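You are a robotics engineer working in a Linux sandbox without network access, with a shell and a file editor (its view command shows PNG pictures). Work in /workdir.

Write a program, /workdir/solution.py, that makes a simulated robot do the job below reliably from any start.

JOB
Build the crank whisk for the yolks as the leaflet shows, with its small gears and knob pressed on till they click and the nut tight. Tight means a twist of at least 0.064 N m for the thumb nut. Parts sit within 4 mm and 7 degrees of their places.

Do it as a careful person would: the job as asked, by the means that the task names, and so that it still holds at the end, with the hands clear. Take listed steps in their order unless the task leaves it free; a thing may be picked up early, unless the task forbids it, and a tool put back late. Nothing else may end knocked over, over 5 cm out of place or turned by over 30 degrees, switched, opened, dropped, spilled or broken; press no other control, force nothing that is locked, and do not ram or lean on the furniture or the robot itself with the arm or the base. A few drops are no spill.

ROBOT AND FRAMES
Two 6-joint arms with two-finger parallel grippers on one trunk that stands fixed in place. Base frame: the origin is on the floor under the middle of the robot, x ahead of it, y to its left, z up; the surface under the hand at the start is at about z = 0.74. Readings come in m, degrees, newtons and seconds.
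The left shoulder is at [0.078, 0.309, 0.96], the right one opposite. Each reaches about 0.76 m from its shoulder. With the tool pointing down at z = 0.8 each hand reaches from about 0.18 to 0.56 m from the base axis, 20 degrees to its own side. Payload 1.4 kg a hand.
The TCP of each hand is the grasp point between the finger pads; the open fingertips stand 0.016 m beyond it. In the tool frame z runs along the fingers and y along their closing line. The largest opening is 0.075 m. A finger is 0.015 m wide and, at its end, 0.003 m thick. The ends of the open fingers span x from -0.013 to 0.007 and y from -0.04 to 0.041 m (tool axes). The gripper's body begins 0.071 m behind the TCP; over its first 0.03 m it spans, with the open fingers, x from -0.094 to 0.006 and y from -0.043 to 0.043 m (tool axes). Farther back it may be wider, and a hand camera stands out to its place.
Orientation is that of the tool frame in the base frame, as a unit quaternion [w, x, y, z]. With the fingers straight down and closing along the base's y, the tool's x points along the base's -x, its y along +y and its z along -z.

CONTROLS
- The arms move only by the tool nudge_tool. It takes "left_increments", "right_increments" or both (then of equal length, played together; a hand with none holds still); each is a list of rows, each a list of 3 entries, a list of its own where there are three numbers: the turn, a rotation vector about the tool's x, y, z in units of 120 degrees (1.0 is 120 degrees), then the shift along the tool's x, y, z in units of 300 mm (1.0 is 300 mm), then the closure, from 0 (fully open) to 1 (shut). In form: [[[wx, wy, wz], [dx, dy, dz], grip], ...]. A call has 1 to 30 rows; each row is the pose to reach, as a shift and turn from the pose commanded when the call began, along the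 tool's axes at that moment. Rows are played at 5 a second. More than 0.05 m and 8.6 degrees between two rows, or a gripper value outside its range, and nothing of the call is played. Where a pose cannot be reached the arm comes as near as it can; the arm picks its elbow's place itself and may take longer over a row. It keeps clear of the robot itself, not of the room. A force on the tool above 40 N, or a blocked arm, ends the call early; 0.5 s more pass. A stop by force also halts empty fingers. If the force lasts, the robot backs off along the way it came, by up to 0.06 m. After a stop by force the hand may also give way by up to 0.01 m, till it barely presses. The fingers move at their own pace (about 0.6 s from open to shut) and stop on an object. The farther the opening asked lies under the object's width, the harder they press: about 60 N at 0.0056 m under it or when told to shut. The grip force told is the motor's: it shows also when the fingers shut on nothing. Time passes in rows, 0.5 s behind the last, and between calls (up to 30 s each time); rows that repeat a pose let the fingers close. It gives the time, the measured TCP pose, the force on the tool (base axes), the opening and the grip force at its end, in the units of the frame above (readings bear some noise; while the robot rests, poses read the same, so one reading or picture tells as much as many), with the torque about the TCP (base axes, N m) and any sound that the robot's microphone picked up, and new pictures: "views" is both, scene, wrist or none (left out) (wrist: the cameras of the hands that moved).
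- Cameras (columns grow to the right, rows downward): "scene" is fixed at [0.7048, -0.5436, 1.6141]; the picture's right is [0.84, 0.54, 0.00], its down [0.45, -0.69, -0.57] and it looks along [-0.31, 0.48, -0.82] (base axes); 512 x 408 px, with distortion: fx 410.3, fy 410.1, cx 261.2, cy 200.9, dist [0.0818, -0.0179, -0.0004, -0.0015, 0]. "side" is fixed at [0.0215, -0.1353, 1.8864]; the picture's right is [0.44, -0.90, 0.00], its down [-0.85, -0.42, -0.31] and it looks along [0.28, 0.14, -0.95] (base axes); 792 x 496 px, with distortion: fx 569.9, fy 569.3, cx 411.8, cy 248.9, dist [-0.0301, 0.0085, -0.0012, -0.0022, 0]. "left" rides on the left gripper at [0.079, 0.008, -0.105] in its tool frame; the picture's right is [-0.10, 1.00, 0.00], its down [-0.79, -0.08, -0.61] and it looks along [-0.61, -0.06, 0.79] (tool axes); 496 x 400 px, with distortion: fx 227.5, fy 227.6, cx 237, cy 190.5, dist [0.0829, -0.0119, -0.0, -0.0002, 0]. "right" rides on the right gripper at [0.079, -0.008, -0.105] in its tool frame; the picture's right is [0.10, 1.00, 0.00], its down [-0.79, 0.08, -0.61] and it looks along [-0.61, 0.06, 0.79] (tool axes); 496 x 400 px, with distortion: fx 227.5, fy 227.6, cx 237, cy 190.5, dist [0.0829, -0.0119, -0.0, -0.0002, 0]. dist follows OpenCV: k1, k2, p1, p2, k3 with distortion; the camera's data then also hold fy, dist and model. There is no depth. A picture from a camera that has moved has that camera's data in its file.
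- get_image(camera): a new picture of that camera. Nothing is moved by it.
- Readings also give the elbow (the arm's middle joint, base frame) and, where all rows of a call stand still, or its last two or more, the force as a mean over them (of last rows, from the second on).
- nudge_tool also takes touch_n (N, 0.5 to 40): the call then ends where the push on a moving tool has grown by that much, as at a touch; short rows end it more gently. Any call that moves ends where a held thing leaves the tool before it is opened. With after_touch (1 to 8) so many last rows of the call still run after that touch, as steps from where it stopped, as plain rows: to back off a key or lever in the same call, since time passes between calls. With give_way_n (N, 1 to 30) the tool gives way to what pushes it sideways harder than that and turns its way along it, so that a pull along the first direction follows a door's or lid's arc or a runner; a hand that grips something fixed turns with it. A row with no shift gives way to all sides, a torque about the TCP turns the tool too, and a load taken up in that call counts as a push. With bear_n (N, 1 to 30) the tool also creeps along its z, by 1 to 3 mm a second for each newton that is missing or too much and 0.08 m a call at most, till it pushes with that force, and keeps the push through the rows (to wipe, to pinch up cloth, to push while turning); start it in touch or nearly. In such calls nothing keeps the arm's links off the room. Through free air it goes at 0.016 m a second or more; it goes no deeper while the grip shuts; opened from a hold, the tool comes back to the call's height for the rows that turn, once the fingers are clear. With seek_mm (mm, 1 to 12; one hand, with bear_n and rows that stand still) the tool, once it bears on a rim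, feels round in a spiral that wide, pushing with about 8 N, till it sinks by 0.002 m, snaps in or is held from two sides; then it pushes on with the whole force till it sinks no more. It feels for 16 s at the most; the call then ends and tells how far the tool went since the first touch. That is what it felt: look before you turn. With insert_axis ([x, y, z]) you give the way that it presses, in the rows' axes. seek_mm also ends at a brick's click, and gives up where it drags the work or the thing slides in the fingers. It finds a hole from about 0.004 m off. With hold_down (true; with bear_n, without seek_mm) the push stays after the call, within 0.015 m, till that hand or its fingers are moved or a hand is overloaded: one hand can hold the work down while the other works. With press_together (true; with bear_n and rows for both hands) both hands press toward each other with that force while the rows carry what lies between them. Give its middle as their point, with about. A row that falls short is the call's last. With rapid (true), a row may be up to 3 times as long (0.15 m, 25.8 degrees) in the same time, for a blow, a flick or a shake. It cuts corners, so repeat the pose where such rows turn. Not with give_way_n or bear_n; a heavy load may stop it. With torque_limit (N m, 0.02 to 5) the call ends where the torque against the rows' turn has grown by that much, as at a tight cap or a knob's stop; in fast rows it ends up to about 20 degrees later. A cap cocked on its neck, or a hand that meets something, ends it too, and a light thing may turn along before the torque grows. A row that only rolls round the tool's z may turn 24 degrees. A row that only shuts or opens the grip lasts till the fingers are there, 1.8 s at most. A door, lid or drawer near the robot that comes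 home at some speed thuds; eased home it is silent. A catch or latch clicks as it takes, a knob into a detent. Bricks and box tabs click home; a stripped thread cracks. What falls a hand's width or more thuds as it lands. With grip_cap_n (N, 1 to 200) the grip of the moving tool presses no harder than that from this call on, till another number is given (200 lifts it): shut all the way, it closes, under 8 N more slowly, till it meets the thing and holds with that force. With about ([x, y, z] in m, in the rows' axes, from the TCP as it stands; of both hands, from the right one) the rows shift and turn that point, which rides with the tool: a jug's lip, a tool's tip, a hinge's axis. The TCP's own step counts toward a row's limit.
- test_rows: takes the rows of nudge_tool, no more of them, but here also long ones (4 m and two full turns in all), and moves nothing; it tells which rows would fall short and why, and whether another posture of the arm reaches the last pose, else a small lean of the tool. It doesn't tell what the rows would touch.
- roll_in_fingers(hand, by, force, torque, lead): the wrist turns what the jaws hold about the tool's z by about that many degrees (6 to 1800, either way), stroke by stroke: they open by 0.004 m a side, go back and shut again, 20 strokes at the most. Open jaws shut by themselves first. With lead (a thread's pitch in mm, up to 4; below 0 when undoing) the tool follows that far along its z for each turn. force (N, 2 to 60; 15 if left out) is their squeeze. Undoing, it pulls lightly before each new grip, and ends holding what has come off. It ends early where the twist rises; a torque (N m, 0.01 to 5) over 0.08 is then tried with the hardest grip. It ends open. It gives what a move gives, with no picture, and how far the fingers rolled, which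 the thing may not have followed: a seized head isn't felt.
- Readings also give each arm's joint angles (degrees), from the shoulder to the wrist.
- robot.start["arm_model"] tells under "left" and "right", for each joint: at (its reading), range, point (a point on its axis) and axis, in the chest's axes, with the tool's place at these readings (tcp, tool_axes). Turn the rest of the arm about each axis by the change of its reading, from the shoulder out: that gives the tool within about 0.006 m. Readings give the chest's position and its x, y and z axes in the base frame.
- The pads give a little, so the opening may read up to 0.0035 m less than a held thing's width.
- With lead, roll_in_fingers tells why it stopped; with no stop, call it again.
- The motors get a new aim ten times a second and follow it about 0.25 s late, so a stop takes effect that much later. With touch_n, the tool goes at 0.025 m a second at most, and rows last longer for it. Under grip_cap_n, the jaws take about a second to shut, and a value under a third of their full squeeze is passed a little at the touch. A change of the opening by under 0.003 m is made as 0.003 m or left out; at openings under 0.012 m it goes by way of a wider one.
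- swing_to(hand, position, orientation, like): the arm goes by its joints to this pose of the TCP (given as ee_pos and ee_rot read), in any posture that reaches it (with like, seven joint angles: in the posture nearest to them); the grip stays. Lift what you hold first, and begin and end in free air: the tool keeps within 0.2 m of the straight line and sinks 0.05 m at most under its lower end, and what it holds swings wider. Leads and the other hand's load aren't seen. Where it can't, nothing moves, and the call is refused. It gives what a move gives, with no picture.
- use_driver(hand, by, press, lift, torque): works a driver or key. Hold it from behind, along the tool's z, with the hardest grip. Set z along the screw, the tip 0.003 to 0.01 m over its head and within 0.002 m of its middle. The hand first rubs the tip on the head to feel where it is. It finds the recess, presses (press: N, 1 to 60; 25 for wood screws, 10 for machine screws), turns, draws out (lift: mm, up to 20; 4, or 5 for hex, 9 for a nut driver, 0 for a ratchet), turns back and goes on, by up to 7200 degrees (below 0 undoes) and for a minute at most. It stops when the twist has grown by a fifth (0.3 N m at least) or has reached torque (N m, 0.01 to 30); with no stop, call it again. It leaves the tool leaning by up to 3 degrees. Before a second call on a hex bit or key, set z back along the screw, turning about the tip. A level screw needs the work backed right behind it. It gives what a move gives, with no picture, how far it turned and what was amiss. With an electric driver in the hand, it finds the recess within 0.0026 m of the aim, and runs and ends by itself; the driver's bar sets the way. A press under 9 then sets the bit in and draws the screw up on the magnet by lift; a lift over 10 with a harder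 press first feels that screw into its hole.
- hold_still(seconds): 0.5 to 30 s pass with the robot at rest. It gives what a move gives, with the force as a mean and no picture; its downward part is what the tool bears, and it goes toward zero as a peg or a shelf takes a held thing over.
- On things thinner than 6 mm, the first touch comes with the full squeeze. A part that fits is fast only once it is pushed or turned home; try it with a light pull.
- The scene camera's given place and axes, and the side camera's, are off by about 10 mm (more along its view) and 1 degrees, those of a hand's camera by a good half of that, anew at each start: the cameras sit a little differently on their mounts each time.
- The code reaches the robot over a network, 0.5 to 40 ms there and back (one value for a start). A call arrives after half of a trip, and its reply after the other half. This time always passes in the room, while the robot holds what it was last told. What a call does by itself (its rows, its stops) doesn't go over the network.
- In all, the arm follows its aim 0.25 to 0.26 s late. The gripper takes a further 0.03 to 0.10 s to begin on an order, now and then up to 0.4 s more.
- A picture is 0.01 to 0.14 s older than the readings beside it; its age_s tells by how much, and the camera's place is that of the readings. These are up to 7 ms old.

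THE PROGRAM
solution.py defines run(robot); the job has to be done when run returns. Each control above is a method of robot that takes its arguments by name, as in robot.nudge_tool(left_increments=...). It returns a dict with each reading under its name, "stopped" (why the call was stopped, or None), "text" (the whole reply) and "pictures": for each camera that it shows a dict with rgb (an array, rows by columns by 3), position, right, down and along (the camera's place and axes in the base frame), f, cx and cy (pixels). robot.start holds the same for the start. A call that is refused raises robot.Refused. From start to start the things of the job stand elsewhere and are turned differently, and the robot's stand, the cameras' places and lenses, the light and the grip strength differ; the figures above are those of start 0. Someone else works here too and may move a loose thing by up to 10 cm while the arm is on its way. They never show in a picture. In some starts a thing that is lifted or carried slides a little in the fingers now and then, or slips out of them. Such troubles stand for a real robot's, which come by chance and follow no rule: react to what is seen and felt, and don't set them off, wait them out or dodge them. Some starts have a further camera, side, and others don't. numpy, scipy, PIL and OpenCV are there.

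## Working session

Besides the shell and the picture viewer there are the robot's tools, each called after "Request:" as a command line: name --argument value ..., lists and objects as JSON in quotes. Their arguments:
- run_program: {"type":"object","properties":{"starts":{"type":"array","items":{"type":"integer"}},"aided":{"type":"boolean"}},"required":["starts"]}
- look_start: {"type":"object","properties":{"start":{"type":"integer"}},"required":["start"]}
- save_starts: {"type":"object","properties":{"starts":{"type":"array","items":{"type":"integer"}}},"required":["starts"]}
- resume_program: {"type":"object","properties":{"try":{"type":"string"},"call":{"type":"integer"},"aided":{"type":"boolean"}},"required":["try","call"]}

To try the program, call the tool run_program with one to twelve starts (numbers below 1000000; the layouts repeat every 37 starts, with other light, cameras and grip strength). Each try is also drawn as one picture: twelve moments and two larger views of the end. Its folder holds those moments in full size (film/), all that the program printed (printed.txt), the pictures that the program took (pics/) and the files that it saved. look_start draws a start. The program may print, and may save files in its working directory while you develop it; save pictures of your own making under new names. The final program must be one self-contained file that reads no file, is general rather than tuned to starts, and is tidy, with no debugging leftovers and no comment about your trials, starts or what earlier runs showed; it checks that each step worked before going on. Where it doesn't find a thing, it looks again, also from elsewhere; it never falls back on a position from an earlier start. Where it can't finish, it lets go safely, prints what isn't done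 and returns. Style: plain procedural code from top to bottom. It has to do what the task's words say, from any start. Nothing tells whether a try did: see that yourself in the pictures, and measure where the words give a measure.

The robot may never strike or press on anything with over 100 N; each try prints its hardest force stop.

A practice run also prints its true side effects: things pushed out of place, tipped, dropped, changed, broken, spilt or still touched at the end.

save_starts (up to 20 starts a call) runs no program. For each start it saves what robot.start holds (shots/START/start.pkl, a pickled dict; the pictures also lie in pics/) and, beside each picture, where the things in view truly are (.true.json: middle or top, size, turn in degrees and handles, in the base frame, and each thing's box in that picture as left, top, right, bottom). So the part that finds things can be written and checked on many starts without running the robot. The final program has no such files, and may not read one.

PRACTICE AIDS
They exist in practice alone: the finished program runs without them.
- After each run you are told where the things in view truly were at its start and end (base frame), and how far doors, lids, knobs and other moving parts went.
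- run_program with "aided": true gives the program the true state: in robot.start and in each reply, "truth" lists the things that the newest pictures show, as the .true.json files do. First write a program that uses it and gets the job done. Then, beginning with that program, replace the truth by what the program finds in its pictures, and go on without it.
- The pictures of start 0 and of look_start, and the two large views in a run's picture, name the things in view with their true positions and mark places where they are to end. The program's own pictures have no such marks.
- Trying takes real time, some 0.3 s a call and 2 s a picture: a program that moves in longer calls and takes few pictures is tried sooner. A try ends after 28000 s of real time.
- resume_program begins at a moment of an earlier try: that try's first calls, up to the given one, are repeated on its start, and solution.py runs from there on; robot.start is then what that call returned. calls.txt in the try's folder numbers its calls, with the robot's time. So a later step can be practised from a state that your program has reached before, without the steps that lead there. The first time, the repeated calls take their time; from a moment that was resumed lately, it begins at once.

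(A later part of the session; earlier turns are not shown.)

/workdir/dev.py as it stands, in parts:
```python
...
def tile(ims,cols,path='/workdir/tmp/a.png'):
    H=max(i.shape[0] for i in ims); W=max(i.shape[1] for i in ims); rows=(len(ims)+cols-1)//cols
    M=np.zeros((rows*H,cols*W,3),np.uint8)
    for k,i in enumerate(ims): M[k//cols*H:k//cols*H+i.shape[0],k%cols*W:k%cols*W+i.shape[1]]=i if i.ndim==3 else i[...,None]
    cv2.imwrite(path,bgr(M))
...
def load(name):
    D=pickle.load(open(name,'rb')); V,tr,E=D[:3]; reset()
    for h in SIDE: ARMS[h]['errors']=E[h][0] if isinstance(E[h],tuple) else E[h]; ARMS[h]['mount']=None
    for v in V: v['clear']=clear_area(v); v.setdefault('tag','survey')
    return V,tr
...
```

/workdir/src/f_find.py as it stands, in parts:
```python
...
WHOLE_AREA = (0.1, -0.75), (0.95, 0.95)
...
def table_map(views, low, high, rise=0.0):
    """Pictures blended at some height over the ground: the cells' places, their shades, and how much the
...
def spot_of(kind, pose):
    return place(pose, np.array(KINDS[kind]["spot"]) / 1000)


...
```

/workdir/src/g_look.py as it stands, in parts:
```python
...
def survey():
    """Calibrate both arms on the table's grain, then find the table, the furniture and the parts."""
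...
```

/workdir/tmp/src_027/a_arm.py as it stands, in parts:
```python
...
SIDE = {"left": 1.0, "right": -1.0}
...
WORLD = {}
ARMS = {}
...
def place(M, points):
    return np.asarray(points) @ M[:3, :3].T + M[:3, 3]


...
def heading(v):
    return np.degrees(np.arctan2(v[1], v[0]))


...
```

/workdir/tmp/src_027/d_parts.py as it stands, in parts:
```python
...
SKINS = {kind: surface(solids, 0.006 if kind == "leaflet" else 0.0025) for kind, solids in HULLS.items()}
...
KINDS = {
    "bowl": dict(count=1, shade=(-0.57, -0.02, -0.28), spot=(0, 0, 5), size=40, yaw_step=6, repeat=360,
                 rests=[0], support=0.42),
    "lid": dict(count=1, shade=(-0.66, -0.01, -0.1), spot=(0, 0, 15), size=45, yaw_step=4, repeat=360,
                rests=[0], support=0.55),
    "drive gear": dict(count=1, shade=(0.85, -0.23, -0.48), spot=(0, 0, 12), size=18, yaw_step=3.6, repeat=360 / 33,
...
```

Request:
run_program --starts '[16,17,18,19,20,21,22,23,24,25]' --aided true

```text
start 16: the program ran to its end; ended at 2819 s after 1243 calls; force stops 1, the hardest at 40 N; side effects: none; picture: runs/029_start16/film.png
truly, at the start (base frame, m): beating bowl middle [0.516, 0.1, 0.784], turned -98.0 degrees; wire beater middle [0.366, 0.222, 0.755], turned -23.0 degrees; wire beater middle [0.642, 0.035, 0.755], turned 116.0 degrees; gear lid middle [0.605, 0.428, 0.789], turned 118.0 degrees; drive gear middle [0.468, -0.178, 0.776], turned -1.0 degrees; gear cover middle [0.64, -0.104, 0.766], turned -90.0 degrees; crank arm middle [0.581, -0.367, 0.75], turned -177.0 degrees; small gear middle [0.311, 0.067, 0.748], turned -78.0 degrees; small gear middle [0.327, -0.204, 0.748], turned -153.0 degrees; thumb nut middle [0.426, -0.31, 0.757],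 turned 93.0 degrees; crank knob middle [0.361, 0.011, 0.752], turned 109.0 degrees; gear board middle [0.518, -0.2, 0.745], turned -90.0 degrees
truly, at the end (base frame, m): beating bowl middle [0.435, 0.117, 0.784], turned 123.0 degrees; wire beater middle [0.437, 0.143, 0.796], turned 84.0 degrees; wire beater middle [0.46, 0.108, 0.796], turned 87.0 degrees; gear lid middle [0.449, 0.094, 0.857], turned 121.0 degrees; drive gear middle [0.413, 0.103, 0.859], turned 54.0 degrees; gear cover middle [0.435, 0.117, 0.85], turned 121.0 degrees; crank arm middle [0.422, 0.127, 0.878], turned 69.0 degrees; small gear middle [0.437, 0.143, 0.842], turned -84.0 degrees; small gear middle [0.46, 0.107, 0.842], turned -154.0 degrees; thumb nut middle [0.414, 0.104, 0.893], turned -64.0 degrees; crank knob middle [0.434, 0.158, 0.891], turned -129.0 degrees; beater board middle [0.527, 0.391, 0.753], turned -89.0 degrees

start 17: the program ran to its end; ended at 6531 s after 2825 calls; force stops 0; side effects: none; picture: runs/029_start17/film.png
truly, at the start (base frame, m): beating bowl middle [0.359, 0.158, 0.784], turned -96.0 degrees; wire beater middle [0.47, 0.292, 0.755], turned -95.0 degrees; wire beater middle [0.269, 0.4, 0.764], turned -106.0 degrees; gear lid middle [0.473, 0.477, 0.789], turned -79.0 degrees; drive gear middle [0.527, -0.264, 0.774], turned -135.0 degrees; gear cover middle [0.528, -0.018, 0.767], turned -96.0 degrees; crank arm middle [0.387, -0.009, 0.76], turned -55.0 degrees; small gear middle [0.221, 0.007, 0.748], turned -166.0 degrees; small gear middle [0.23, 0.063, 0.748], turned -58.0 degrees; thumb nut middle [0.555, -0.176, 0.757], turned -159.0 degrees; crank knob middle [0.214, -0.212, 0.752], turned -69.0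 degrees; gear board middle [0.428, -0.126, 0.745], turned -86.0 degrees; beater board middle [0.39, 0.482, 0.753], turned -91.0 degrees
truly, at the end (base frame, m): beating bowl middle [0.359, 0.158, 0.784], turned -96.0 degrees; wire beater middle [0.342, 0.139, 0.796], turned 129.0 degrees; wire beater middle [0.269, 0.4, 0.764], turned -106.0 degrees; gear lid middle [0.478, 0.476, 0.789], turned -80.0 degrees; drive gear middle [0.527, -0.264, 0.774], turned -135.0 degrees; gear cover middle [0.529, -0.018, 0.767], turned -96.0 degrees; crank arm middle [0.387, -0.009, 0.76], turned -55.0 degrees; thumb nut middle [0.555, -0.176, 0.757], turned -159.0 degrees; crank knob middle [0.214, -0.212, 0.752], turned -69.0 degrees; beater board middle [0.39, 0.482, 0.753], turned -91.0 degrees
Not done: the beater is no longer where it was
Not done: not fitted: beater, lid, small gear, small gear, drive gear, cover, crank, nut, knob

start 18: the program ran to its end; ended at 6688 s after 2721 calls; force stops 0; side effects: none; picture: runs/029_start18/film.png
truly, at the start (base frame, m): beating bowl middle [0.554, 0.251, 0.784], turned -96.0 degrees; wire beater middle [0.408, 0.305, 0.755], turned 140.0 degrees; wire beater middle [0.443, 0.604, 0.758], turned -98.0 degrees; gear lid middle [0.648, 0.508, 0.789], turned -101.0 degrees; drive gear middle [0.464, -0.254, 0.772], turned 84.0 degrees; gear cover middle [0.684, -0.18, 0.766], turned -58.0 degrees; crank arm middle [0.419, 0.135, 0.75], turned 6.0 degrees; small gear middle [0.682, -0.027, 0.758], turned 141.0 degrees; small gear middle [0.51, -0.023, 0.758], turned 107.0 degrees; thumb nut middle [0.448, -0.051, 0.757], turned 91.0 degrees; crank knob middle [0.52, 0.126, 0.752], turned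 18.0 degrees
truly, at the end (base frame, m): beating bowl middle [0.479, 0.223, 0.784], turned 155.0 degrees; wire beater middle [0.505, 0.228, 0.796], turned 119.0 degrees; wire beater middle [0.467, 0.246, 0.796], turned 120.0 degrees; gear lid middle [0.503, 0.21, 0.857], turned 155.0 degrees; drive gear middle [0.469, 0.2, 0.859], turned -164.0 degrees; gear cover middle [0.684, -0.18, 0.766], turned -58.0 degrees; crank arm middle [0.419, 0.135, 0.75], turned 6.0 degrees; small gear middle [0.505, 0.228, 0.842], turned -6.0 degrees; small gear middle [0.467, 0.246, 0.842], turned -6.0 degrees; thumb nut middle [0.448, -0.051, 0.757], turned 91.0 degrees; crank knob middle [0.52, 0.126, 0.752], turned 18.0 degrees
Not done: no cover is to be seen
Not done: not fitted: cover, crank, nut, knob

start 19: the program ran to its end; ended at 2310 s after 969 calls; force stops 0; side effects: none; picture: runs/029_start19/film.png
truly, at the start (base frame, m): beating bowl middle [0.522, 0.11, 0.784], turned -91.0 degrees; wire beater middle [0.358, 0.329, 0.755], turned -175.0 degrees; wire beater middle [0.439, 0.255, 0.755], turned -40.0 degrees; gear lid middle [0.58, 0.373, 0.789], turned 24.0 degrees; drive gear middle [0.397, -0.315, 0.772], turned -19.0 degrees; gear cover middle [0.628, -0.063, 0.766], turned -15.0 degrees; crank arm middle [0.394, -0.073, 0.76], turned 116.0 degrees; small gear middle [0.698, -0.237, 0.75], turned 118.0 degrees; small gear middle [0.324, 0.013, 0.748], turned 114.0 degrees; thumb nut middle [0.501, -0.285, 0.757], turned -3.0 degrees; crank knob middle [0.668, -0.313, 0.752], turned 38.0 degrees
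truly, at the end (base frame, m): beating bowl middle [0.4, 0.116, 0.784], turned 153.0 degrees; wire beater middle [0.389, 0.139, 0.796], turned 107.0 degrees; wire beater middle [0.426, 0.12, 0.796], turned 114.0 degrees; gear lid middle [0.424, 0.103, 0.857], turned 153.0 degrees; drive gear middle [0.397, -0.315, 0.772], turned -19.0 degrees; gear cover middle [0.628, -0.063, 0.766], turned -15.0 degrees; crank arm middle [0.394, -0.073, 0.76], turned 116.0 degrees; small gear middle [0.693, -0.21, 0.748], turned -32.0 degrees; small gear middle [0.389, 0.139, 0.842], turned -72.0 degrees; thumb nut middle [0.501, -0.285, 0.757], turned -3.0 degrees; crank knob middle [0.668, -0.313, 0.752], turned 38.0 degrees; beater board middle [0.511, 0.447, 0.753], turned -70.0 degrees
Not done: no way to take the small gear
Not done: not fitted: small gear, drive gear, cover, crank, nut, knob

start 20: the program ran to its end; ended at 2002 s after 965 calls; force stops 1, the hardest at 40 N; side effects: none; picture: runs/029_start20/film.png
truly, at the start (base frame, m): beating bowl middle [0.448, 0.08, 0.784], turned -90.0 degrees; wire beater middle [0.299, 0.396, 0.755], turned -5.0 degrees; wire beater middle [0.283, 0.022, 0.754], turned -88.0 degrees; gear lid middle [0.561, 0.424, 0.789], turned -36.0 degrees; drive gear middle [0.67, -0.323, 0.772], turned 13.0 degrees; gear cover middle [0.355, -0.168, 0.767], turned 99.0 degrees; crank arm middle [0.574, -0.004, 0.75], turned 47.0 degrees; small gear middle [0.417, -0.018, 0.748], turned -76.0 degrees; small gear middle [0.289, -0.324, 0.748], turned -20.0 degrees; thumb nut middle [0.474, -0.283, 0.757], turned -142.0 degrees; crank knob middle [0.47, -0.034, 0.752], turned 50.0 degrees; beater board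 middle [0.494, 0.354, 0.753], turned -86.0 degrees; gear board middle [0.496, -0.216, 0.745], turned -89.0 degrees
truly, at the end (base frame, m): beating bowl middle [0.366, 0.144, 0.784], turned 154.0 degrees; wire beater middle [0.392, 0.15, 0.796], turned -8.0 degrees; wire beater middle [0.354, 0.168, 0.796], turned -174.0 degrees; gear lid middle [0.391, 0.133, 0.857], turned 156.0 degrees; drive gear middle [0.357, 0.121, 0.859], turned 86.0 degrees; gear cover middle [0.368, 0.144, 0.85], turned 155.0 degrees; crank arm middle [0.351, 0.145, 0.878], turned 102.0 degrees; small gear middle [0.354, 0.168, 0.842], turned 121.0 degrees; small gear middle [0.392, 0.149, 0.842], turned 3.0 degrees; thumb nut middle [0.357, 0.121, 0.893], turned 109.0 degrees; crank knob middle [0.344, 0.178, 0.891], turned 171.0 degrees; beater board middle [0.494, 0.354, 0.753], turned -86.0 degrees

start 21: the program ran to its end; ended at 2671 s after 1260 calls; force stops 0; side effects: none; picture: runs/029_start21/film.png
truly, at the start (base frame, m): beating bowl middle [0.435, 0.151, 0.784], turned -87.0 degrees; wire beater middle [0.366, 0.33, 0.756], turned -180.0 degrees; wire beater middle [0.206, 0.13, 0.752], turned -80.0 degrees; gear lid middle [0.409, 0.562, 0.789], turned -4.0 degrees; drive gear middle [0.545, -0.269, 0.776], turned 64.0 degrees; gear cover middle [0.472, -0.071, 0.767], turned 143.0 degrees; crank arm middle [0.266, -0.079, 0.758], turned 72.0 degrees; small gear middle [0.302, 0.017, 0.758], turned -154.0 degrees; small gear middle [0.288, 0.171, 0.748], turned -175.0 degrees; thumb nut middle [0.344, -0.115, 0.757], turned 121.0 degrees; crank knob middle [0.437, -0.286, 0.752], turned -81.0 degrees; gear board middle [0.423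, -0.126, 0.745], turned -96.0 degrees
truly, at the end (base frame, m): beating bowl middle [0.409, 0.101, 0.784], turned -177.0 degrees; wire beater middle [0.388, 0.116, 0.796], turned 103.0 degrees; wire beater middle [0.43, 0.118, 0.796], turned 91.0 degrees; gear lid middle [0.436, 0.102, 0.857], turned -178.0 degrees; drive gear middle [0.41, 0.076, 0.859], turned 105.0 degrees; gear cover middle [0.41, 0.102, 0.85], turned -179.0 degrees; crank arm middle [0.395, 0.096, 0.878], turned 126.0 degrees; small gear middle [0.388, 0.117, 0.842], turned 49.0 degrees; small gear middle [0.43, 0.118, 0.842], turned -174.0 degrees; thumb nut middle [0.41, 0.076, 0.893], turned -5.0 degrees; crank knob middle [0.376, 0.124, 0.891], turned 131.0 degrees; beater board middle [0.46, 0.472, 0.753], turned -87.0 degrees

start 22: the program ran to its end; ended at 2285 s after 1053 calls; force stops 0; side effects: none; picture: runs/029_start22/film.png
truly, at the start (base frame, m): beating bowl middle [0.529, 0.097, 0.784], turned -93.0 degrees; wire beater middle [0.347, 0.275, 0.758], turned 120.0 degrees; wire beater middle [0.54, 0.23, 0.757], turned -31.0 degrees; gear lid middle [0.555, 0.467, 0.789], turned -26.0 degrees; drive gear middle [0.675, -0.362, 0.772], turned -167.0 degrees; gear cover middle [0.603, -0.145, 0.767], turned -95.0 degrees; crank arm middle [0.447, -0.056, 0.76], turned 66.0 degrees; small gear middle [0.343, 0.056, 0.748], turned -80.0 degrees; small gear middle [0.318, -0.31, 0.748], turned 17.0 degrees; thumb nut middle [0.475, -0.273, 0.757], turned -52.0 degrees; crank knob middle [0.339, -0.123, 0.752], turned 117.0 degrees; gear board middle [0.523, -0.193, 0.745], turned -95.0 degrees
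truly, at the end (base frame, m): beating bowl middle [0.418, 0.15, 0.784], turned 146.0 degrees; wire beater middle [0.408, 0.174, 0.796], turned 109.0 degrees; gear lid middle [0.44, 0.135, 0.857], turned 148.0 degrees; drive gear middle [0.403, 0.128, 0.859], turned -93.0 degrees; gear cover middle [0.416, 0.149, 0.85], turned 148.0 degrees; crank arm middle [0.401, 0.153, 0.878], turned 95.0 degrees; small gear middle [0.407, 0.174, 0.842], turned 99.0 degrees; small gear middle [0.444, 0.152, 0.842], turned 7.0 degrees; thumb nut middle [0.404, 0.128, 0.893], turned -173.0 degrees; crank knob middle [0.399, 0.187, 0.891], turned 133.0 degrees; beater board middle [0.508, 0.385, 0.753], turned -96.0 degrees

start 23: the program ran to its end; ended at 2184 s after 999 calls; force stops 0; side effects: none; picture: runs/029_start23/film.png
truly, at the start (base frame, m): beating bowl middle [0.392, 0.131, 0.784], turned -77.0 degrees; wire beater middle [0.332, 0.245, 0.755], turned 80.0 degrees; wire beater middle [0.607, 0.186, 0.755], turned -119.0 degrees; gear lid middle [0.46, 0.497, 0.789], turned -175.0 degrees; drive gear middle [0.553, -0.239, 0.776], turned -58.0 degrees; gear cover middle [0.539, -0.075, 0.767], turned 167.0 degrees; crank arm middle [0.253, -0.128, 0.757], turned 0.0 degrees; small gear middle [0.271, -0.062, 0.758], turned -79.0 degrees; small gear middle [0.364, -0.063, 0.758], turned 48.0 degrees; thumb nut middle [0.249, 0.022, 0.747], turned -176.0 degrees; crank knob middle [0.4, -0.386, 0.752], turned 64.0 degrees; beater board middle [0.39, 0.434, 0.753], turned -85.0 degrees; gear board middle [0.43, -0.176, 0.745], turned -85.0 degrees
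truly, at the end (base frame, m): beating bowl middle [0.374, 0.074, 0.784], turned -176.0 degrees; wire beater middle [0.393, 0.092, 0.796], turned -91.0 degrees; wire beater middle [0.352, 0.088, 0.796], turned 97.0 degrees; gear lid middle [0.401, 0.078, 0.857], turned -173.0 degrees; drive gear middle [0.377, 0.05, 0.859], turned -17.0 degrees; gear cover middle [0.375, 0.074, 0.85], turned -174.0 degrees; crank arm middle [0.36, 0.069, 0.878], turned 132.0 degrees; small gear middle [0.393, 0.093, 0.842], turned -35.0 degrees; small gear middle [0.352, 0.088, 0.842], turned -134.0 degrees; thumb nut middle [0.377, 0.05, 0.893], turned 135.0 degrees; crank knob middle [0.338, 0.093, 0.891], turned -132.0 degrees; beater board middle [0.39, 0.434, 0.753], turned -85.0 degrees; gear board middle [0.43, -0.176, 0.745], turned -85.0 degrees

start 24: the program ran to its end; ended at 2361 s after 1089 calls; force stops 0; side effects: none; picture: runs/029_start24/film.png
truly, at the start (base frame, m): beating bowl middle [0.487, 0.081, 0.784], turned -97.0 degrees; wire beater middle [0.352, 0.085, 0.755], turned 77.0 degrees; wire beater middle [0.401, 0.332, 0.756], turned 52.0 degrees; gear lid middle [0.57, 0.46, 0.789], turned -73.0 degrees; drive gear middle [0.453, -0.327, 0.772], turned 103.0 degrees; gear cover middle [0.544, -0.125, 0.767], turned -128.0 degrees; crank arm middle [0.654, 0.04, 0.75], turned -179.0 degrees; small gear middle [0.346, 0.007, 0.748], turned -103.0 degrees; small gear middle [0.534, -0.282, 0.758], turned -171.0 degrees; thumb nut middle [0.32, -0.31, 0.747], turned -36.0 degrees; crank knob middle [0.656, -0.182, 0.762], turned 149.0 degrees; gear board middle [0.532, -0.186, 0.745], turned -101.0 degrees
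truly, at the end (base frame, m): beating bowl middle [0.458, 0.178, 0.784], turned 152.0 degrees; wire beater middle [0.449, 0.202, 0.796], turned 166.0 degrees; gear lid middle [0.481, 0.164, 0.857], turned 149.0 degrees; drive gear middle [0.446, 0.156, 0.859], turned -150.0 degrees; gear cover middle [0.459, 0.178, 0.85], turned 148.0 degrees; crank arm middle [0.443, 0.181, 0.878], turned 95.0 degrees; small gear middle [0.485, 0.18, 0.842], turned -59.0 degrees; small gear middle [0.45, 0.201, 0.842], turned -171.0 degrees; thumb nut middle [0.446, 0.156, 0.893], turned -66.0 degrees; crank knob middle [0.44, 0.214, 0.891], turned -127.0 degrees; beater board middle [0.548, 0.399, 0.753], turned -79.0 degrees

start 25: the program ran to its end; ended at 2039 s after 929 calls; force stops 0; side effects: none; picture: runs/029_start25/film.png
truly, at the start (base frame, m): beating bowl middle [0.486, 0.111, 0.784], turned -76.0 degrees; wire beater middle [0.288, 0.444, 0.755], turned 73.0 degrees; wire beater middle [0.292, 0.233, 0.755], turned -169.0 degrees; gear lid middle [0.543, 0.51, 0.789], turned -52.0 degrees; drive gear middle [0.582, -0.361, 0.766], turned -127.0 degrees; gear cover middle [0.573, -0.205, 0.767], turned -30.0 degrees; crank arm middle [0.291, 0.129, 0.75], turned -15.0 degrees; small gear middle [0.273, -0.239, 0.748], turned 172.0 degrees; small gear middle [0.563, -0.037, 0.752], turned 57.0 degrees; thumb nut middle [0.284, -0.196, 0.747], turned 24.0 degrees; crank knob middle [0.371, -0.074, 0.762], turned -93.0 degrees; beater board middle [0.48, 0.435, 0.753], turned -95.0 degrees; gear board middle [0.496, -0.179, 0.745], turned -93.0 degrees
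truly, at the end (base frame, m): beating bowl middle [0.398, 0.04, 0.784], turned 119.0 degrees; wire beater middle [0.422, 0.028, 0.796], turned 74.0 degrees; wire beater middle [0.403, 0.066, 0.796], turned 94.0 degrees; gear lid middle [0.41, 0.016, 0.857], turned 116.0 degrees; drive gear middle [0.376, 0.029, 0.859], turned -73.0 degrees; gear cover middle [0.399, 0.04, 0.85], turned 116.0 degrees; crank arm middle [0.387, 0.052, 0.878], turned 63.0 degrees; small gear middle [0.405, 0.066, 0.842], turned 19.0 degrees; small gear middle [0.422, 0.027, 0.842], turned 111.0 degrees; thumb nut middle [0.376, 0.029, 0.893], turned -97.0 degrees; crank knob middle [0.403, 0.082, 0.891], turned -135.0 degrees; beater board middle [0.48, 0.435, 0.753], turned -95.0 degrees
```

```bash
cd /workdir; N=14 ./B 029; grep -h "crank twist" runs/029_*/log.txt | cut -c1-150
```

```text
== 029_start16 [1243 633s]
[477 296s] TROUBLE the drive gear is not in the fingers ['fetch', 'pick']
[602 385s] TROUBLE the cover is not in the fingers ['fetch', 'pick']
[1215 629s] lid twist -3.581 0.883
[1233 633s] lid twist 1.86 0.798
== 029_start17 [2825 1331s]
[421 254s] TROUBLE something is in the way to the beater ['fetch', 'pick']
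[640 370s] TROUBLE the beater is no longer where it was ['fetch', 'pick']
[1057 576s] TROUBLE the beater is no longer where it was ['fetch', 'pick']
[1583 819s] TROUBLE no way to take the beater ['fetch', 'plan_grasp']
[2072 1038s] TROUBLE no beater is to be seen ['fetch', 'loose']
[2283 1105s] TROUBLE no way to take the beater ['fetch', 'plan_grasp']
[2414 1149s] TROUBLE the beater is not in the fingers ['fetch', 'pick']
[2816 1331s] TROUBLE the beater is no longer where it was ['fetch', 'pick']
== 029_start18 [2721 2034s]
[187 183s] TROUBLE the beater cannot be brought home as it is held ['line_up']
[975 630s] TROUBLE no cover is to be seen ['fetch', 'loose']
[1488 1072s] TROUBLE no cover is to be seen ['fetch', 'loose']
[1847 1366s] TROUBLE no cover is to be seen ['fetch', 'loose']
[2023 1505s] TROUBLE no cover is to be seen ['fetch', 'loose']
[2196 1637s] TROUBLE no cover is to be seen ['fetch', 'loose']
[2371 1777s] TROUBLE no cover is to be seen ['fetch', 'loose']
[2544 1902s] TROUBLE no cover is to be seen ['fetch', 'loose']
[2714 2034s] TROUBLE no cover is to be seen ['fetch', 'loose']
== 029_start19 [969 754s]
[271 285s] TROUBLE the beater is not in the fingers ['fetch', 'pick']
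[461 358s] TROUBLE the left arm was stopped on its way: stopped in row 9 (left hand): the held thing left the tool ['line_up', 'go_to', 'travel']
[600 430s] TROUBLE the small gear is not in the fingers ['fetch', 'pick']
[646 456s] TROUBLE the small gear is not in the fingers ['fetch', 'pick']
[694 513s] TROUBLE no way to take the small gear ['fetch', 'plan_grasp']
[710 525s] TROUBLE no way to take the small gear ['fetch', 'plan_grasp']
[717 531s] TROUBLE no way to take the small gear ['fetch', 'plan_grasp']
[725 538s] TROUBLE no way to take the small gear ['fetch', 'plan_grasp']
[842 648s] TROUBLE no way to take the small gear ['fetch', 'plan_grasp']
[960 754s] TROUBLE no way to take the small gear ['fetch', 'plan_grasp']
== 029_start20 [965 423s]
[959 423s] lid twist 0.924 0.883
== 029_start21 [1260 683s]
[1252 683s] lid twist -0.008 0.854
== 029_start22 [1053 435s]
[740 383s] TROUBLE the nut is no longer where it was ['fetch', 'pick']
[1044 434s] lid twist 1.379 0.73
== 029_start23 [999 489s]
[952 477s] lid twist -3.019 0.964
[971 483s] lid twist -4.898 0.91
[992 488s] lid twist 1.277 0.847
== 029_start24 [1089 420s]
[1082 420s] lid twist -0.237 0.714
== 029_start25 [929 390s]
[902 385s] lid twist -6.784 0.868
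[923 390s] lid twist -3.076 0.887
[1189 622s] crank twist 5.364 [('beating', 123.0), ('gear li', 121.0), ('crank a', 70.0), ('thumb n', -65.0)]
[1202 625s] crank twist 3.093 [('beating', 123.0), ('gear li', 121.0), ('crank a', 68.0), ('thumb n', -65.0)]
[950 419s] crank twist 1.697 [('beating', 154.0), ('gear li', 156.0), ('crank a', 102.0), ('thumb n', 109.0)]
[1241 680s] crank twist -0.237 [('beating', -177.0), ('gear li', -178.0), ('crank a', 126.0), ('thumb n', -5.0)]
[1021 426s] crank twist 3.707 [('beating', 146.0), ('gear li', 148.0), ('crank a', 96.0), ('thumb n', -173.0)]
[1034 430s] crank twist 2.573 [('beating', 146.0), ('gear li', 148.0), ('crank a', 95.0), ('thumb n', -173.0)]
[943 474s] crank twist 2.828 [('beating', -176.0), ('gear li', 180.0), ('crank a', 125.0), ('thumb n', 128.0)]
[1056 412s] crank twist 3.958 [('beating', 152.0), ('gear li', 149.0), ('crank a', 97.0), ('thumb n', -66.0)]
[1070 415s] crank twist 2.578 [('beating', 152.0), ('gear li', 149.0), ('crank a', 95.0), ('thumb n', -66.0)]
[878 377s] crank twist 3.864 [('beating', 119.0), ('gear li', 112.0), ('crank a', 60.0), ('thumb n', -101.0)]
[892 381s] crank twist 3.376 [('beating', 119.0), ('gear li', 112.0), ('crank a', 59.0), ('thumb n', -101.0)]
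```

```bash
cd /workdir && W=150 ./L 029_start17 | grep -v "base \|hold \|change\|sink" | head -90
```

```text
== 029_start17
[102 52s] survey 48 0.221
[147 166s] seek 2 ['lid']
[190 168s] seek 2 ['lid']
[190 168s] CHECKPOINT survey
[194 172s] inspect bowl [1.21, 1.21] trust 1.213 moved [-0.88 -0.24 -0.02] tilt 0.126
[194 187s] place 0.206 0.206 [0.36 0.16] -95.885
[199 189s] inspect beater [0.77, 0.92] trust 0.919 moved [-0.02 -1.11 1.87] tilt 104.826
[199 198s] plan beater left direct inf cost 7.115 lean -60 take 0.439 own 2.479 stage
[206 203s] inspect drive gear [1.18, 1.12] trust 1.175 moved [0.63 0.34 -0.64] tilt 16.113
[212 205s] inspect nut [1.16, 1.15] trust 1.157 moved [0.02 -0.18 -0.02] tilt 0.003
[216 208s] inspect cover [0.7, 0.75] trust 0.754 moved [0.86 -5.82 0.3 ] tilt 7.835
[220 208s] inspect crank [1.4] trust 1.401 moved [0.29 0.25 -0.35] tilt 1.034
[224 209s] hover beater 1.438 [0.36 1.52 -2.02]
[233 209s] gripped beater gap 4.6 51.2 off [-0.05 0.07 -0.68]
[239 210s] put beater [0.06 -0.32 -0.2 ] gap 4.6
[247 210s] inspect beater [1.34] trust 1.336 moved [-0.43 1.52 0.36] tilt 104.918
[247 213s] plan beater right direct 4.767 cost 4.767 lean 72 take 1.046 own 3.262 
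[251 213s] hover beater 1.642 [-0.15 0.59 -1.16]
[261 213s] gripped beater gap 4.6 50.9 off [0.25 -0.33 0.96]
[268 216s] room [38.09 42.6 ] [11.18] 0.454
[272 216s] CHECKPOINT over beater
[294 222s] insert error [0.41 0.13 0.66 0. ]
[302 223s] check beater 0.774 [0.49 -1.16 0.69 0. ]
[302 223s] CHECKPOINT before beater
[308 225s] inspect beater [0.67, 0.74] trust 0.737 moved [-1.22 7.13 -0.01] tilt 105.228
[317 243s] seek 0.17 ['lid']
[361 246s] seek 2 ['lid']
[404 248s] seek 2 ['lid']
[412 250s] inspect beater [0.55, 0.75] trust 0.752 moved [-0.88 2.86 2.62] tilt 104.565
[412 254s] plan beater left direct 8.319 cost 8.319 lean 78 take 2.442 own 3.584 
[417 254s] hover beater 0.683 [3.85 -1.49 1.66]
[421 254s] held up at 0.008 [2.14 0.21 12.03]
[421 254s] TROUBLE something is in the way to the beater ['attempt', 'fit_part', 'fetch', 'pick']
[429 256s] inspect beater [0.28, 0.55] trust 0.553 moved [14.06 -20.1 0.93] tilt 102.91
[439 279s] seek 0.17 ['lid', 'beater']
[481 300s] seek 2 ['lid']
[524 303s] seek 2 ['lid']
[529 305s] inspect beater [0.39, 0.73] trust 0.73 moved [-5.31 -0.15 -0.16] tilt 105.815
[542 328s] seek 0.17 ['lid', 'beater']
[586 344s] seek 2 ['lid', 'beater']
[627 364s] seek 2 ['lid']
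[634 366s] inspect beater [0.79, 0.69] trust 0.788 moved [-1.19 1.2 0.12] tilt 104.87
[634 370s] plan beater left direct 9.017 cost 8.336 lean -60 take 1.344 own 2.479 stage
[640 370s] hover beater 0.441 [8.77 0.63 0.86]
[640 370s] TROUBLE the beater is no longer where it was ['attempt', 'fit_part', 'fetch', 'pick']
[648 371s] inspect beater [0.33, 0.47] trust 0.47 moved [12.94 -0.9 0.36] tilt 104.087
[657 388s] seek 0.17 ['lid', 'beater']
[699 411s] seek 2 ['lid', 'beater']
[744 432s] seek 2 ['lid']
[749 433s] inspect beater [0.45, 0.62] trust 0.622 moved [-1.56 -2.67 0.46] tilt 104.436
[761 447s] seek 0.17 ['lid', 'beater']
[783 448s] > nudge left hand out of reach, approached as far as the arm can: row 11 (row 11: the arm would meet the other arm; short by 0.007 m and 0.
[783 448s] REACH left [-81. 44. -28. -40. 13. -102.] 0.07 0.017 [-82. 50. -32. -42. 13. -102.]
[806 469s] seek 2 ['lid', 'beater']
[850 492s] seek 2 ['lid']
[856 494s] inspect beater [0.41, 0.43] trust 0.429 moved [7.68 -4.21 1.69] tilt 103.518
[864 512s] seek 0.17 ['lid']
[907 515s] seek 2 ['lid']
[948 518s] seek 2 ['lid']
[952 520s] inspect beater [0.2, 0.49] trust 0.491 moved [-4.78 1.16 0.76] tilt 88.008
[958 530s] seek 0.17 ['lid', 'beater']
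[1000 549s] seek 2 ['lid', 'beater']
[1043 571s] seek 2 ['lid']
[1051 572s] inspect beater [0.86, 0.87] trust 0.869 moved [-0.81 2.55 -0.21] tilt 105.525
[1051 575s] plan beater left direct inf cost 10.977 lean 108 take 1.928 own 4.787 stage
[1057 576s] hover beater 0.379 [2.3 6.21 -2.47]
[1057 576s] TROUBLE the beater is no longer where it was ['attempt', 'fit_part', 'fetch', 'pick']
[1064 577s] inspect beater [0.66, 0.67] trust 0.667 moved [-0.2 -5.35 0.25] tilt 105.148
[1075 595s] seek 0.17 ['lid', 'beater']
[1118 609s] seek 2 ['lid', 'beater']
[1162 629s] seek 2 ['lid']
[1169 631s] inspect beater [0.29, 0.56] trust 0.558 moved [-1.07 12.63 -0.95] tilt 107.103
[1183 648s] seek 0.17 ['lid', 'beater']
[1224 670s] seek 2 ['lid']
[1269 673s] seek 2 ['lid']
[1275 674s] inspect beater [0.38, 0.63] trust 0.632 moved [2.41 -3.28 1.84] tilt 105.464
[1287 688s] seek 0.17 ['lid', 'beater']
[1332 711s] seek 2 ['lid', 'beater']
[1375 732s] seek 2 ['lid']
[1381 733s] inspect beater [0.4, 0.33] trust 0.402 moved [-0.18 -0.58 -0.01] tilt 104.894
[1389 749s] seek 0.17 ['lid', 'beater']
[1429 765s] seek 2 ['lid']
[1475 768s] seek 2 ['lid']
[1480 769s] inspect beater [0.68, 0.74] trust 0.738 moved [7.88 0.62 2.19] tilt 104.875
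[1492 784s] seek 0.17 ['lid', 'beater']
[1535 795s] seek 2 ['lid', 'beater']
[1578 813s] seek 2 ['lid']
[1583 815s] inspect beater [0.74, 0.76] trust 0.764 moved [-0.5 1.2 1. ] tilt 104.568
[1583 819s] TROUBLE no way to take the beater ['attempt', 'fit_part', 'fetch', 'plan_grasp']
```

View /workdir/runs/029_start17/film/00_0s.png

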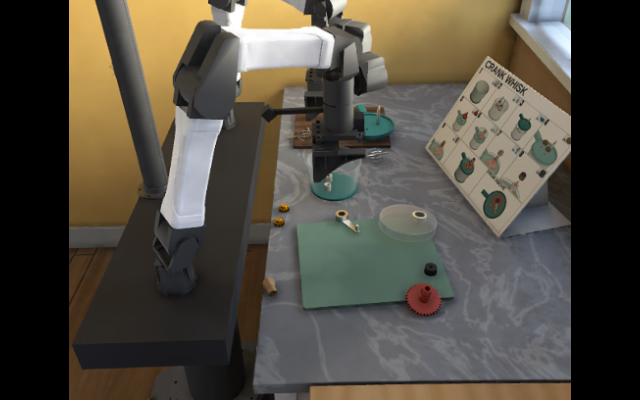

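```bash
cd /workdir && cat ev.py; cat > t.py <<'EOF'
from dev import *
ims=[]
for run in ('029_start17','029_start18'):
    V,tr=load(f'/workdir/runs/{run}/survey.pkl')
    W,A,T=pickle.load(open(sorted(glob.glob(f'/workdir/runs/{run}/ck_*.pkl'),key=lambda f:int(f.split('_')[-1][:-4]))[0],'rb'))
    print(run,W['table'],W['fits']); 
    for t in W['things']: print('  ',t['kind'],spot_of(t['kind'],t['pose']).round(3)*1000 if t['kind'] in KINDS else t['pose'][:3,3]*1000,round(heading(t['pose'][:2,0])),round(t.get('trust',0),2))
    print([(t['name'],t['centre'],t['yaw']) for t in tr if 'board' in t['name']])
    for h in SIDE: ARMS[h]['white']=A[h]['white']
    WORLD.update(things=[],table=W['table'])
    c=table_map(V,*WHOLE_AREA,0.01); s=c['shades']; g=(s[...,2]-(s[...,0]+s[...,1])/3)
    im=np.clip(150*np.exp(np.stack([g+s[...,0],g,g+s[...,1]],-1)),0,255).astype(np.uint8)
    for t in W['things']:
        for p in place(t['pose'],SKINS[t['kind']][::37]): cv2.circle(im,(int((p[1]+.75)/.002),int((p[0]-.1)/.002)),0,(255,0,255))
    ims.append(im[::-1,::-1].copy())
tile(ims,1)
EOF
python3 t.py
```

```text
from dev import *
NAME={'beating bowl':'bowl','wire beater':'beater','gear lid':'lid','gear cover':'cover','crank arm':'crank','thumb nut':'nut','crank knob':'knob','beater board':'wooden board','gear board':'green board','whisk leaflet':'leaflet'}
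def centre(t):
    S=SKINS[t['kind']]; return place(t['pose'],(S.min(0)+S.max(0))/2)
def one(f):
    V,tr=load(f); t0=time.time(); out=[]
    if '-c' in sys.argv: WORLD.update(pickle.load(open(min(glob.glob(f.replace('survey','ck_*')),key=lambda n:int(n.split('_')[-1][:-4])),'rb'))[0])
    else:
        find_room(V); c=table_cells(.03); find_parts(V,c.min(0)[:2]-.03,c.max(0)[:2]+.03)
    F={k:' '.join(v) for k,v in WORLD['fits'].items()}
    T=WORLD['things']; b=[t for t in T if t['kind']=='bowl'][0]; off=centre(b)-[t for t in tr if t['name']=='beating bowl'][0]['centre']; seen=set()
    for t in tr:
        k=NAME.get(t['name'],t['name']); c=[u for u in T if u['kind']==k]
        if not c: out.append(k+' MISSING'); continue
        u=min(c,key=lambda u:np.linalg.norm(centre(u)-t['centre'])); e=(centre(u)-t['centre']-off*(1,1,0))*1000; dt=angle_between(u['pose'][:3,2],UP)-t['tilt']
        dy=wrap(heading(u['pose'][:3,0])-t['yaw']) if k in('bowl','lid','cover','crank','wooden board') else 0
        if k=='leaflet': e=e*(0,1,0)
        if np.abs(e[:2]).max()>9 or abs(e[2])>2.5 or (abs(dt)>5 and k!='leaflet') or abs(dy)>4: out.append(f'{k} e={e.round()} dtilt={dt:.0f}({t["tilt"]}) dyaw={dy:.0f} s={u.get("trust",0):.2f}')
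    pickle.dump((T,WORLD['table']),open(f.replace('survey','things'),'wb'))
    return f"{f[5:-11]} {time.time()-t0:.0f}s {np.round(WORLD['table'],2)} "+'; '.join(out)+('\n    '+' '.join(f'[{v}]' for k,v in F.items()).replace('0.','.').replace(', ',' ') if '-v' in sys.argv else '')
if __name__=='__main__':
    from multiprocessing import Pool
    cv2.setNumThreads(1)
    fs=[f for p in sys.argv[1:] if p[0]!='-' for f in sorted(glob.glob(f'runs/{p}/survey.pkl'))]
    with Pool(2) as P:
        for r in P.imap(one,fs): print(r,flush=True)
029_start17 (np.float64(0.2040000000000001), np.float64(-0.4319999999999997), np.float64(0.7880000000000003)) {'bowl': ['b1.47'], 'lid': [], 'drive gear': ['d1.22'], 'small gear': ['s1.60', 's1.53'], 'nut': ['n1.29'], 'knob': ['k0.13', 'k0.52', 'k1.55'], 'cover': ['c0.81', 'c0.33', 'c0.30', 'c0.35', 'c0.21'], 'beater': ['b1.35', 'b0.51', 'c1.41', 'b0.74', 'b0.62', 'b0.72', 'b0.45', 'b0.31', 'b0.44', 'b0.25']}
   green board [ 427.02 -123.77  740.  ] -86 0
   wooden board [387.83 483.22 740.  ] -91 0
   leaflet [206. 574. 740.] -90 0
   bowl [358. 160. 745.] -95 1.47
   drive gear [ 525. -258.  760.] 20 1.22
   small gear [228.  65. 748.] 2 1.6
   small gear [220.   9. 748.] 14 1.53
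   nut [ 554. -173.  757.] 1 1.29
   knob [ 212. -209.  752.] 109 1.55
   cover [547. -15. 789.] -94 0.81
   beater [473. 294. 757.] -63 1.35
   crank [378.   4. 758.] -55 1.41
   beater [705.  -5. 758.] -74 0.74
[('gear board', [0.428, -0.126, 0.745], -86.0), ('beater board', [0.39, 0.482, 0.753], -91.0)]
029_start18 (np.float64(0.3500000000000002), np.float64(-0.3879999999999997), np.float64(0.8320000000000003)) {'bowl': ['b0.38', 'b1.28'], 'lid': ['l1.26'], 'drive gear': ['d1.00'], 'small gear': ['s1.32', 's1.12'], 'nut': ['n1.29'], 'knob': ['k1.33'], 'cover': ['c1.12'], 'beater': ['b0.46', 'c1.58', 'b1.26', 'b1.42']}
   green board [555.46 -86.41 740.  ] -83 0
   wooden board [600.02 516.16 739.99] -101 0
   leaflet [808. 190. 740.] -82 0
   bowl [554. 252. 745.] -96 1.28
   lid [642. 482. 765.] -101 1.26
   drive gear [ 463. -250.  758.] 5 1.0
   small gear [509. -23. 758.] 17 1.32
   small gear [681. -26. 758.] 21 1.12
   nut [447. -50. 757.] -2 1.29
   knob [518. 126. 752.] -161 1.33
   cover [ 701. -169.  786.] -57 1.12
   crank [405. 134. 748.] 6 1.58
   beater [449. 605. 758.] -12 1.26
   beater [405. 302. 757.] -132 1.42
[('gear board', [0.555, -0.087, 0.745], -83.0), ('beater board', [0.599, 0.516, 0.753], -101.0)]
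```

View /workdir/tmp/a.png

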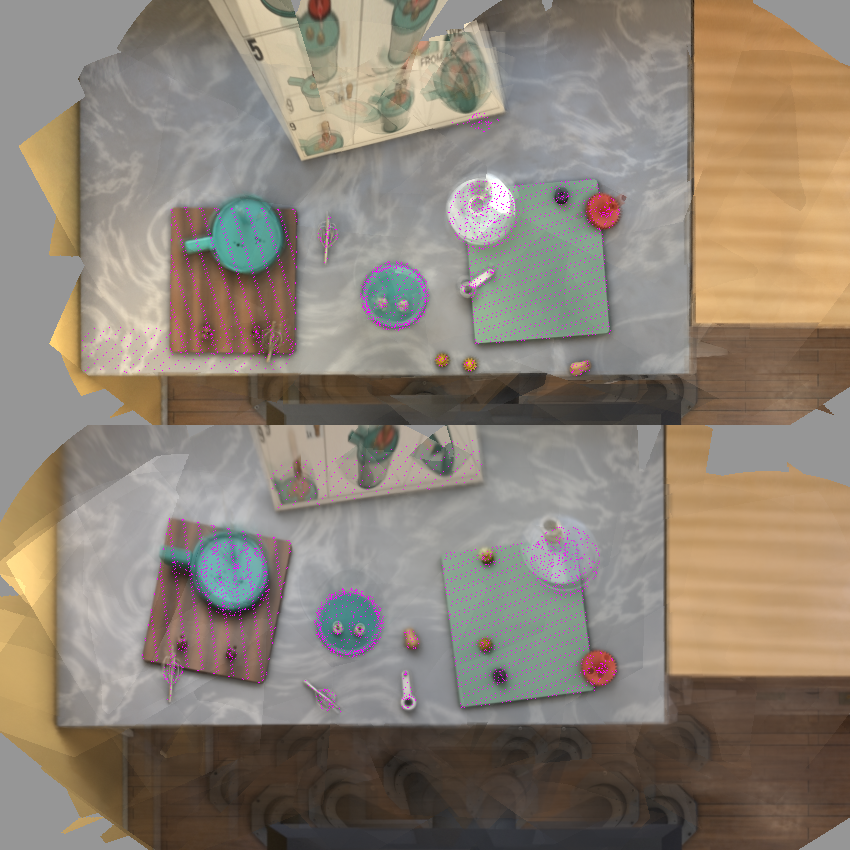

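```bash
cd /workdir && W=150 ./L 029_start18 520 | grep -v "base \|hold \|change\|sink" | head -50; ls runs/029_start18/*cover*.jpg
```

```text
== 029_start18
[521 300s] insert error [0.51 1.26 0.68 0. ]
[522 300s] press 8 [-0.26 1.31 -1.37]
[523 300s] press 13 [-0.75 1.7 -2.46]
[524 300s] press 17 [-0.19 1.86 -3.45]
[525 300s] > nudge heard: snap
[525 300s] press 21 [-1.41 2.27 -4.74]
[534 303s] check small gear 2.095 [0.14 0.39 0.26 0. ]
[534 303s] CHECKPOINT before drive gear
[538 308s] inspect drive gear [1.47, 1.47] trust 1.473 moved [0.77 -0.02 0.33] tilt 12.909
[538 310s] plan drive gear right direct 2.845 cost 2.845 lean 48 take 0.466 own 1.734 
[541 310s] hover drive gear 1.817 [0.05 -0.17 0.25]
[548 310s] gripped drive gear gap 19.5 54.1 off [0.63 0.14 -0.12]
[554 314s] room [34.64 21.85] [2.39] 0.627
[556 314s] CHECKPOINT over drive gear
[588 322s] insert error [0.9 -0.61 0.7 0. ]
[597 324s] check drive gear 1.569 [0.19 -0.31 0.89 0. ]
[597 324s] CHECKPOINT before cover
[601 327s] inspect cover [0.45, 0.64] trust 0.636 moved [-0.99 5. 0.84] tilt 7.653
[612 350s] seek 0.17 ['cover']
[658 393s] seek 2 ['cover']
[700 428s] seek 2 []
[705 431s] inspect cover [0.67, 0.68] trust 0.685 moved [0.35 -0.45 -0.27] tilt 4.04
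[713 452s] seek 0.17 ['cover']
[755 479s] seek 2 ['cover']
[799 508s] seek 2 ['cover']
[843 542s] seek 2 ['cover']
[887 578s] seek 2 ['cover']
[929 604s] seek 2 ['cover']
[975 630s] seek 2 ['cover']
[975 630s] TROUBLE no cover is to be seen ['attempt', 'fit_part', 'fetch', 'loose']
[1018 664s] seek 2 ['cover']
[1064 698s] seek 2 []
[1069 700s] inspect cover [0.53, 0.6] trust 0.6 moved [-0.5 -3.15 0.5 ] tilt 7.601
[1077 725s] seek 0.17 []
[1081 727s] inspect cover [0.23, 0.25] trust 0.253 moved [-1.36 -3.92 5.11] tilt 7.391
[1089 742s] seek 0.17 ['cover']
[1134 776s] seek 2 ['cover']
[1176 805s] seek 2 ['cover']
[1216 831s] seek 2 []
[1221 834s] inspect cover [0.5, 0.58] trust 0.582 moved [-3.44 -2.64 2.35] tilt 6.523
[1229 852s] seek 0.17 ['cover']
[1270 890s] seek 2 ['cover']
[1313 921s] seek 2 ['cover']
[1357 960s] seek 2 ['cover']
[1403 1000s] seek 2 ['cover']
[1445 1034s] seek 2 ['cover']
[1488 1072s] seek 2 ['cover']
[1488 1072s] TROUBLE no cover is to be seen ['attempt', 'fit_part', 'fetch', 'loose']
[1532 1103s] seek 2 ['cover']
runs/029_start18/s0601_inspectcover.jpg
runs/029_start18/s0705_inspectcover.jpg
runs/029_start18/s1069_inspectcover.jpg
runs/029_start18/s1081_inspectcover.jpg
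runs/029_start18/s1221_inspectcover.jpg
runs/029_start18/s1580_inspectcover.jpg
```

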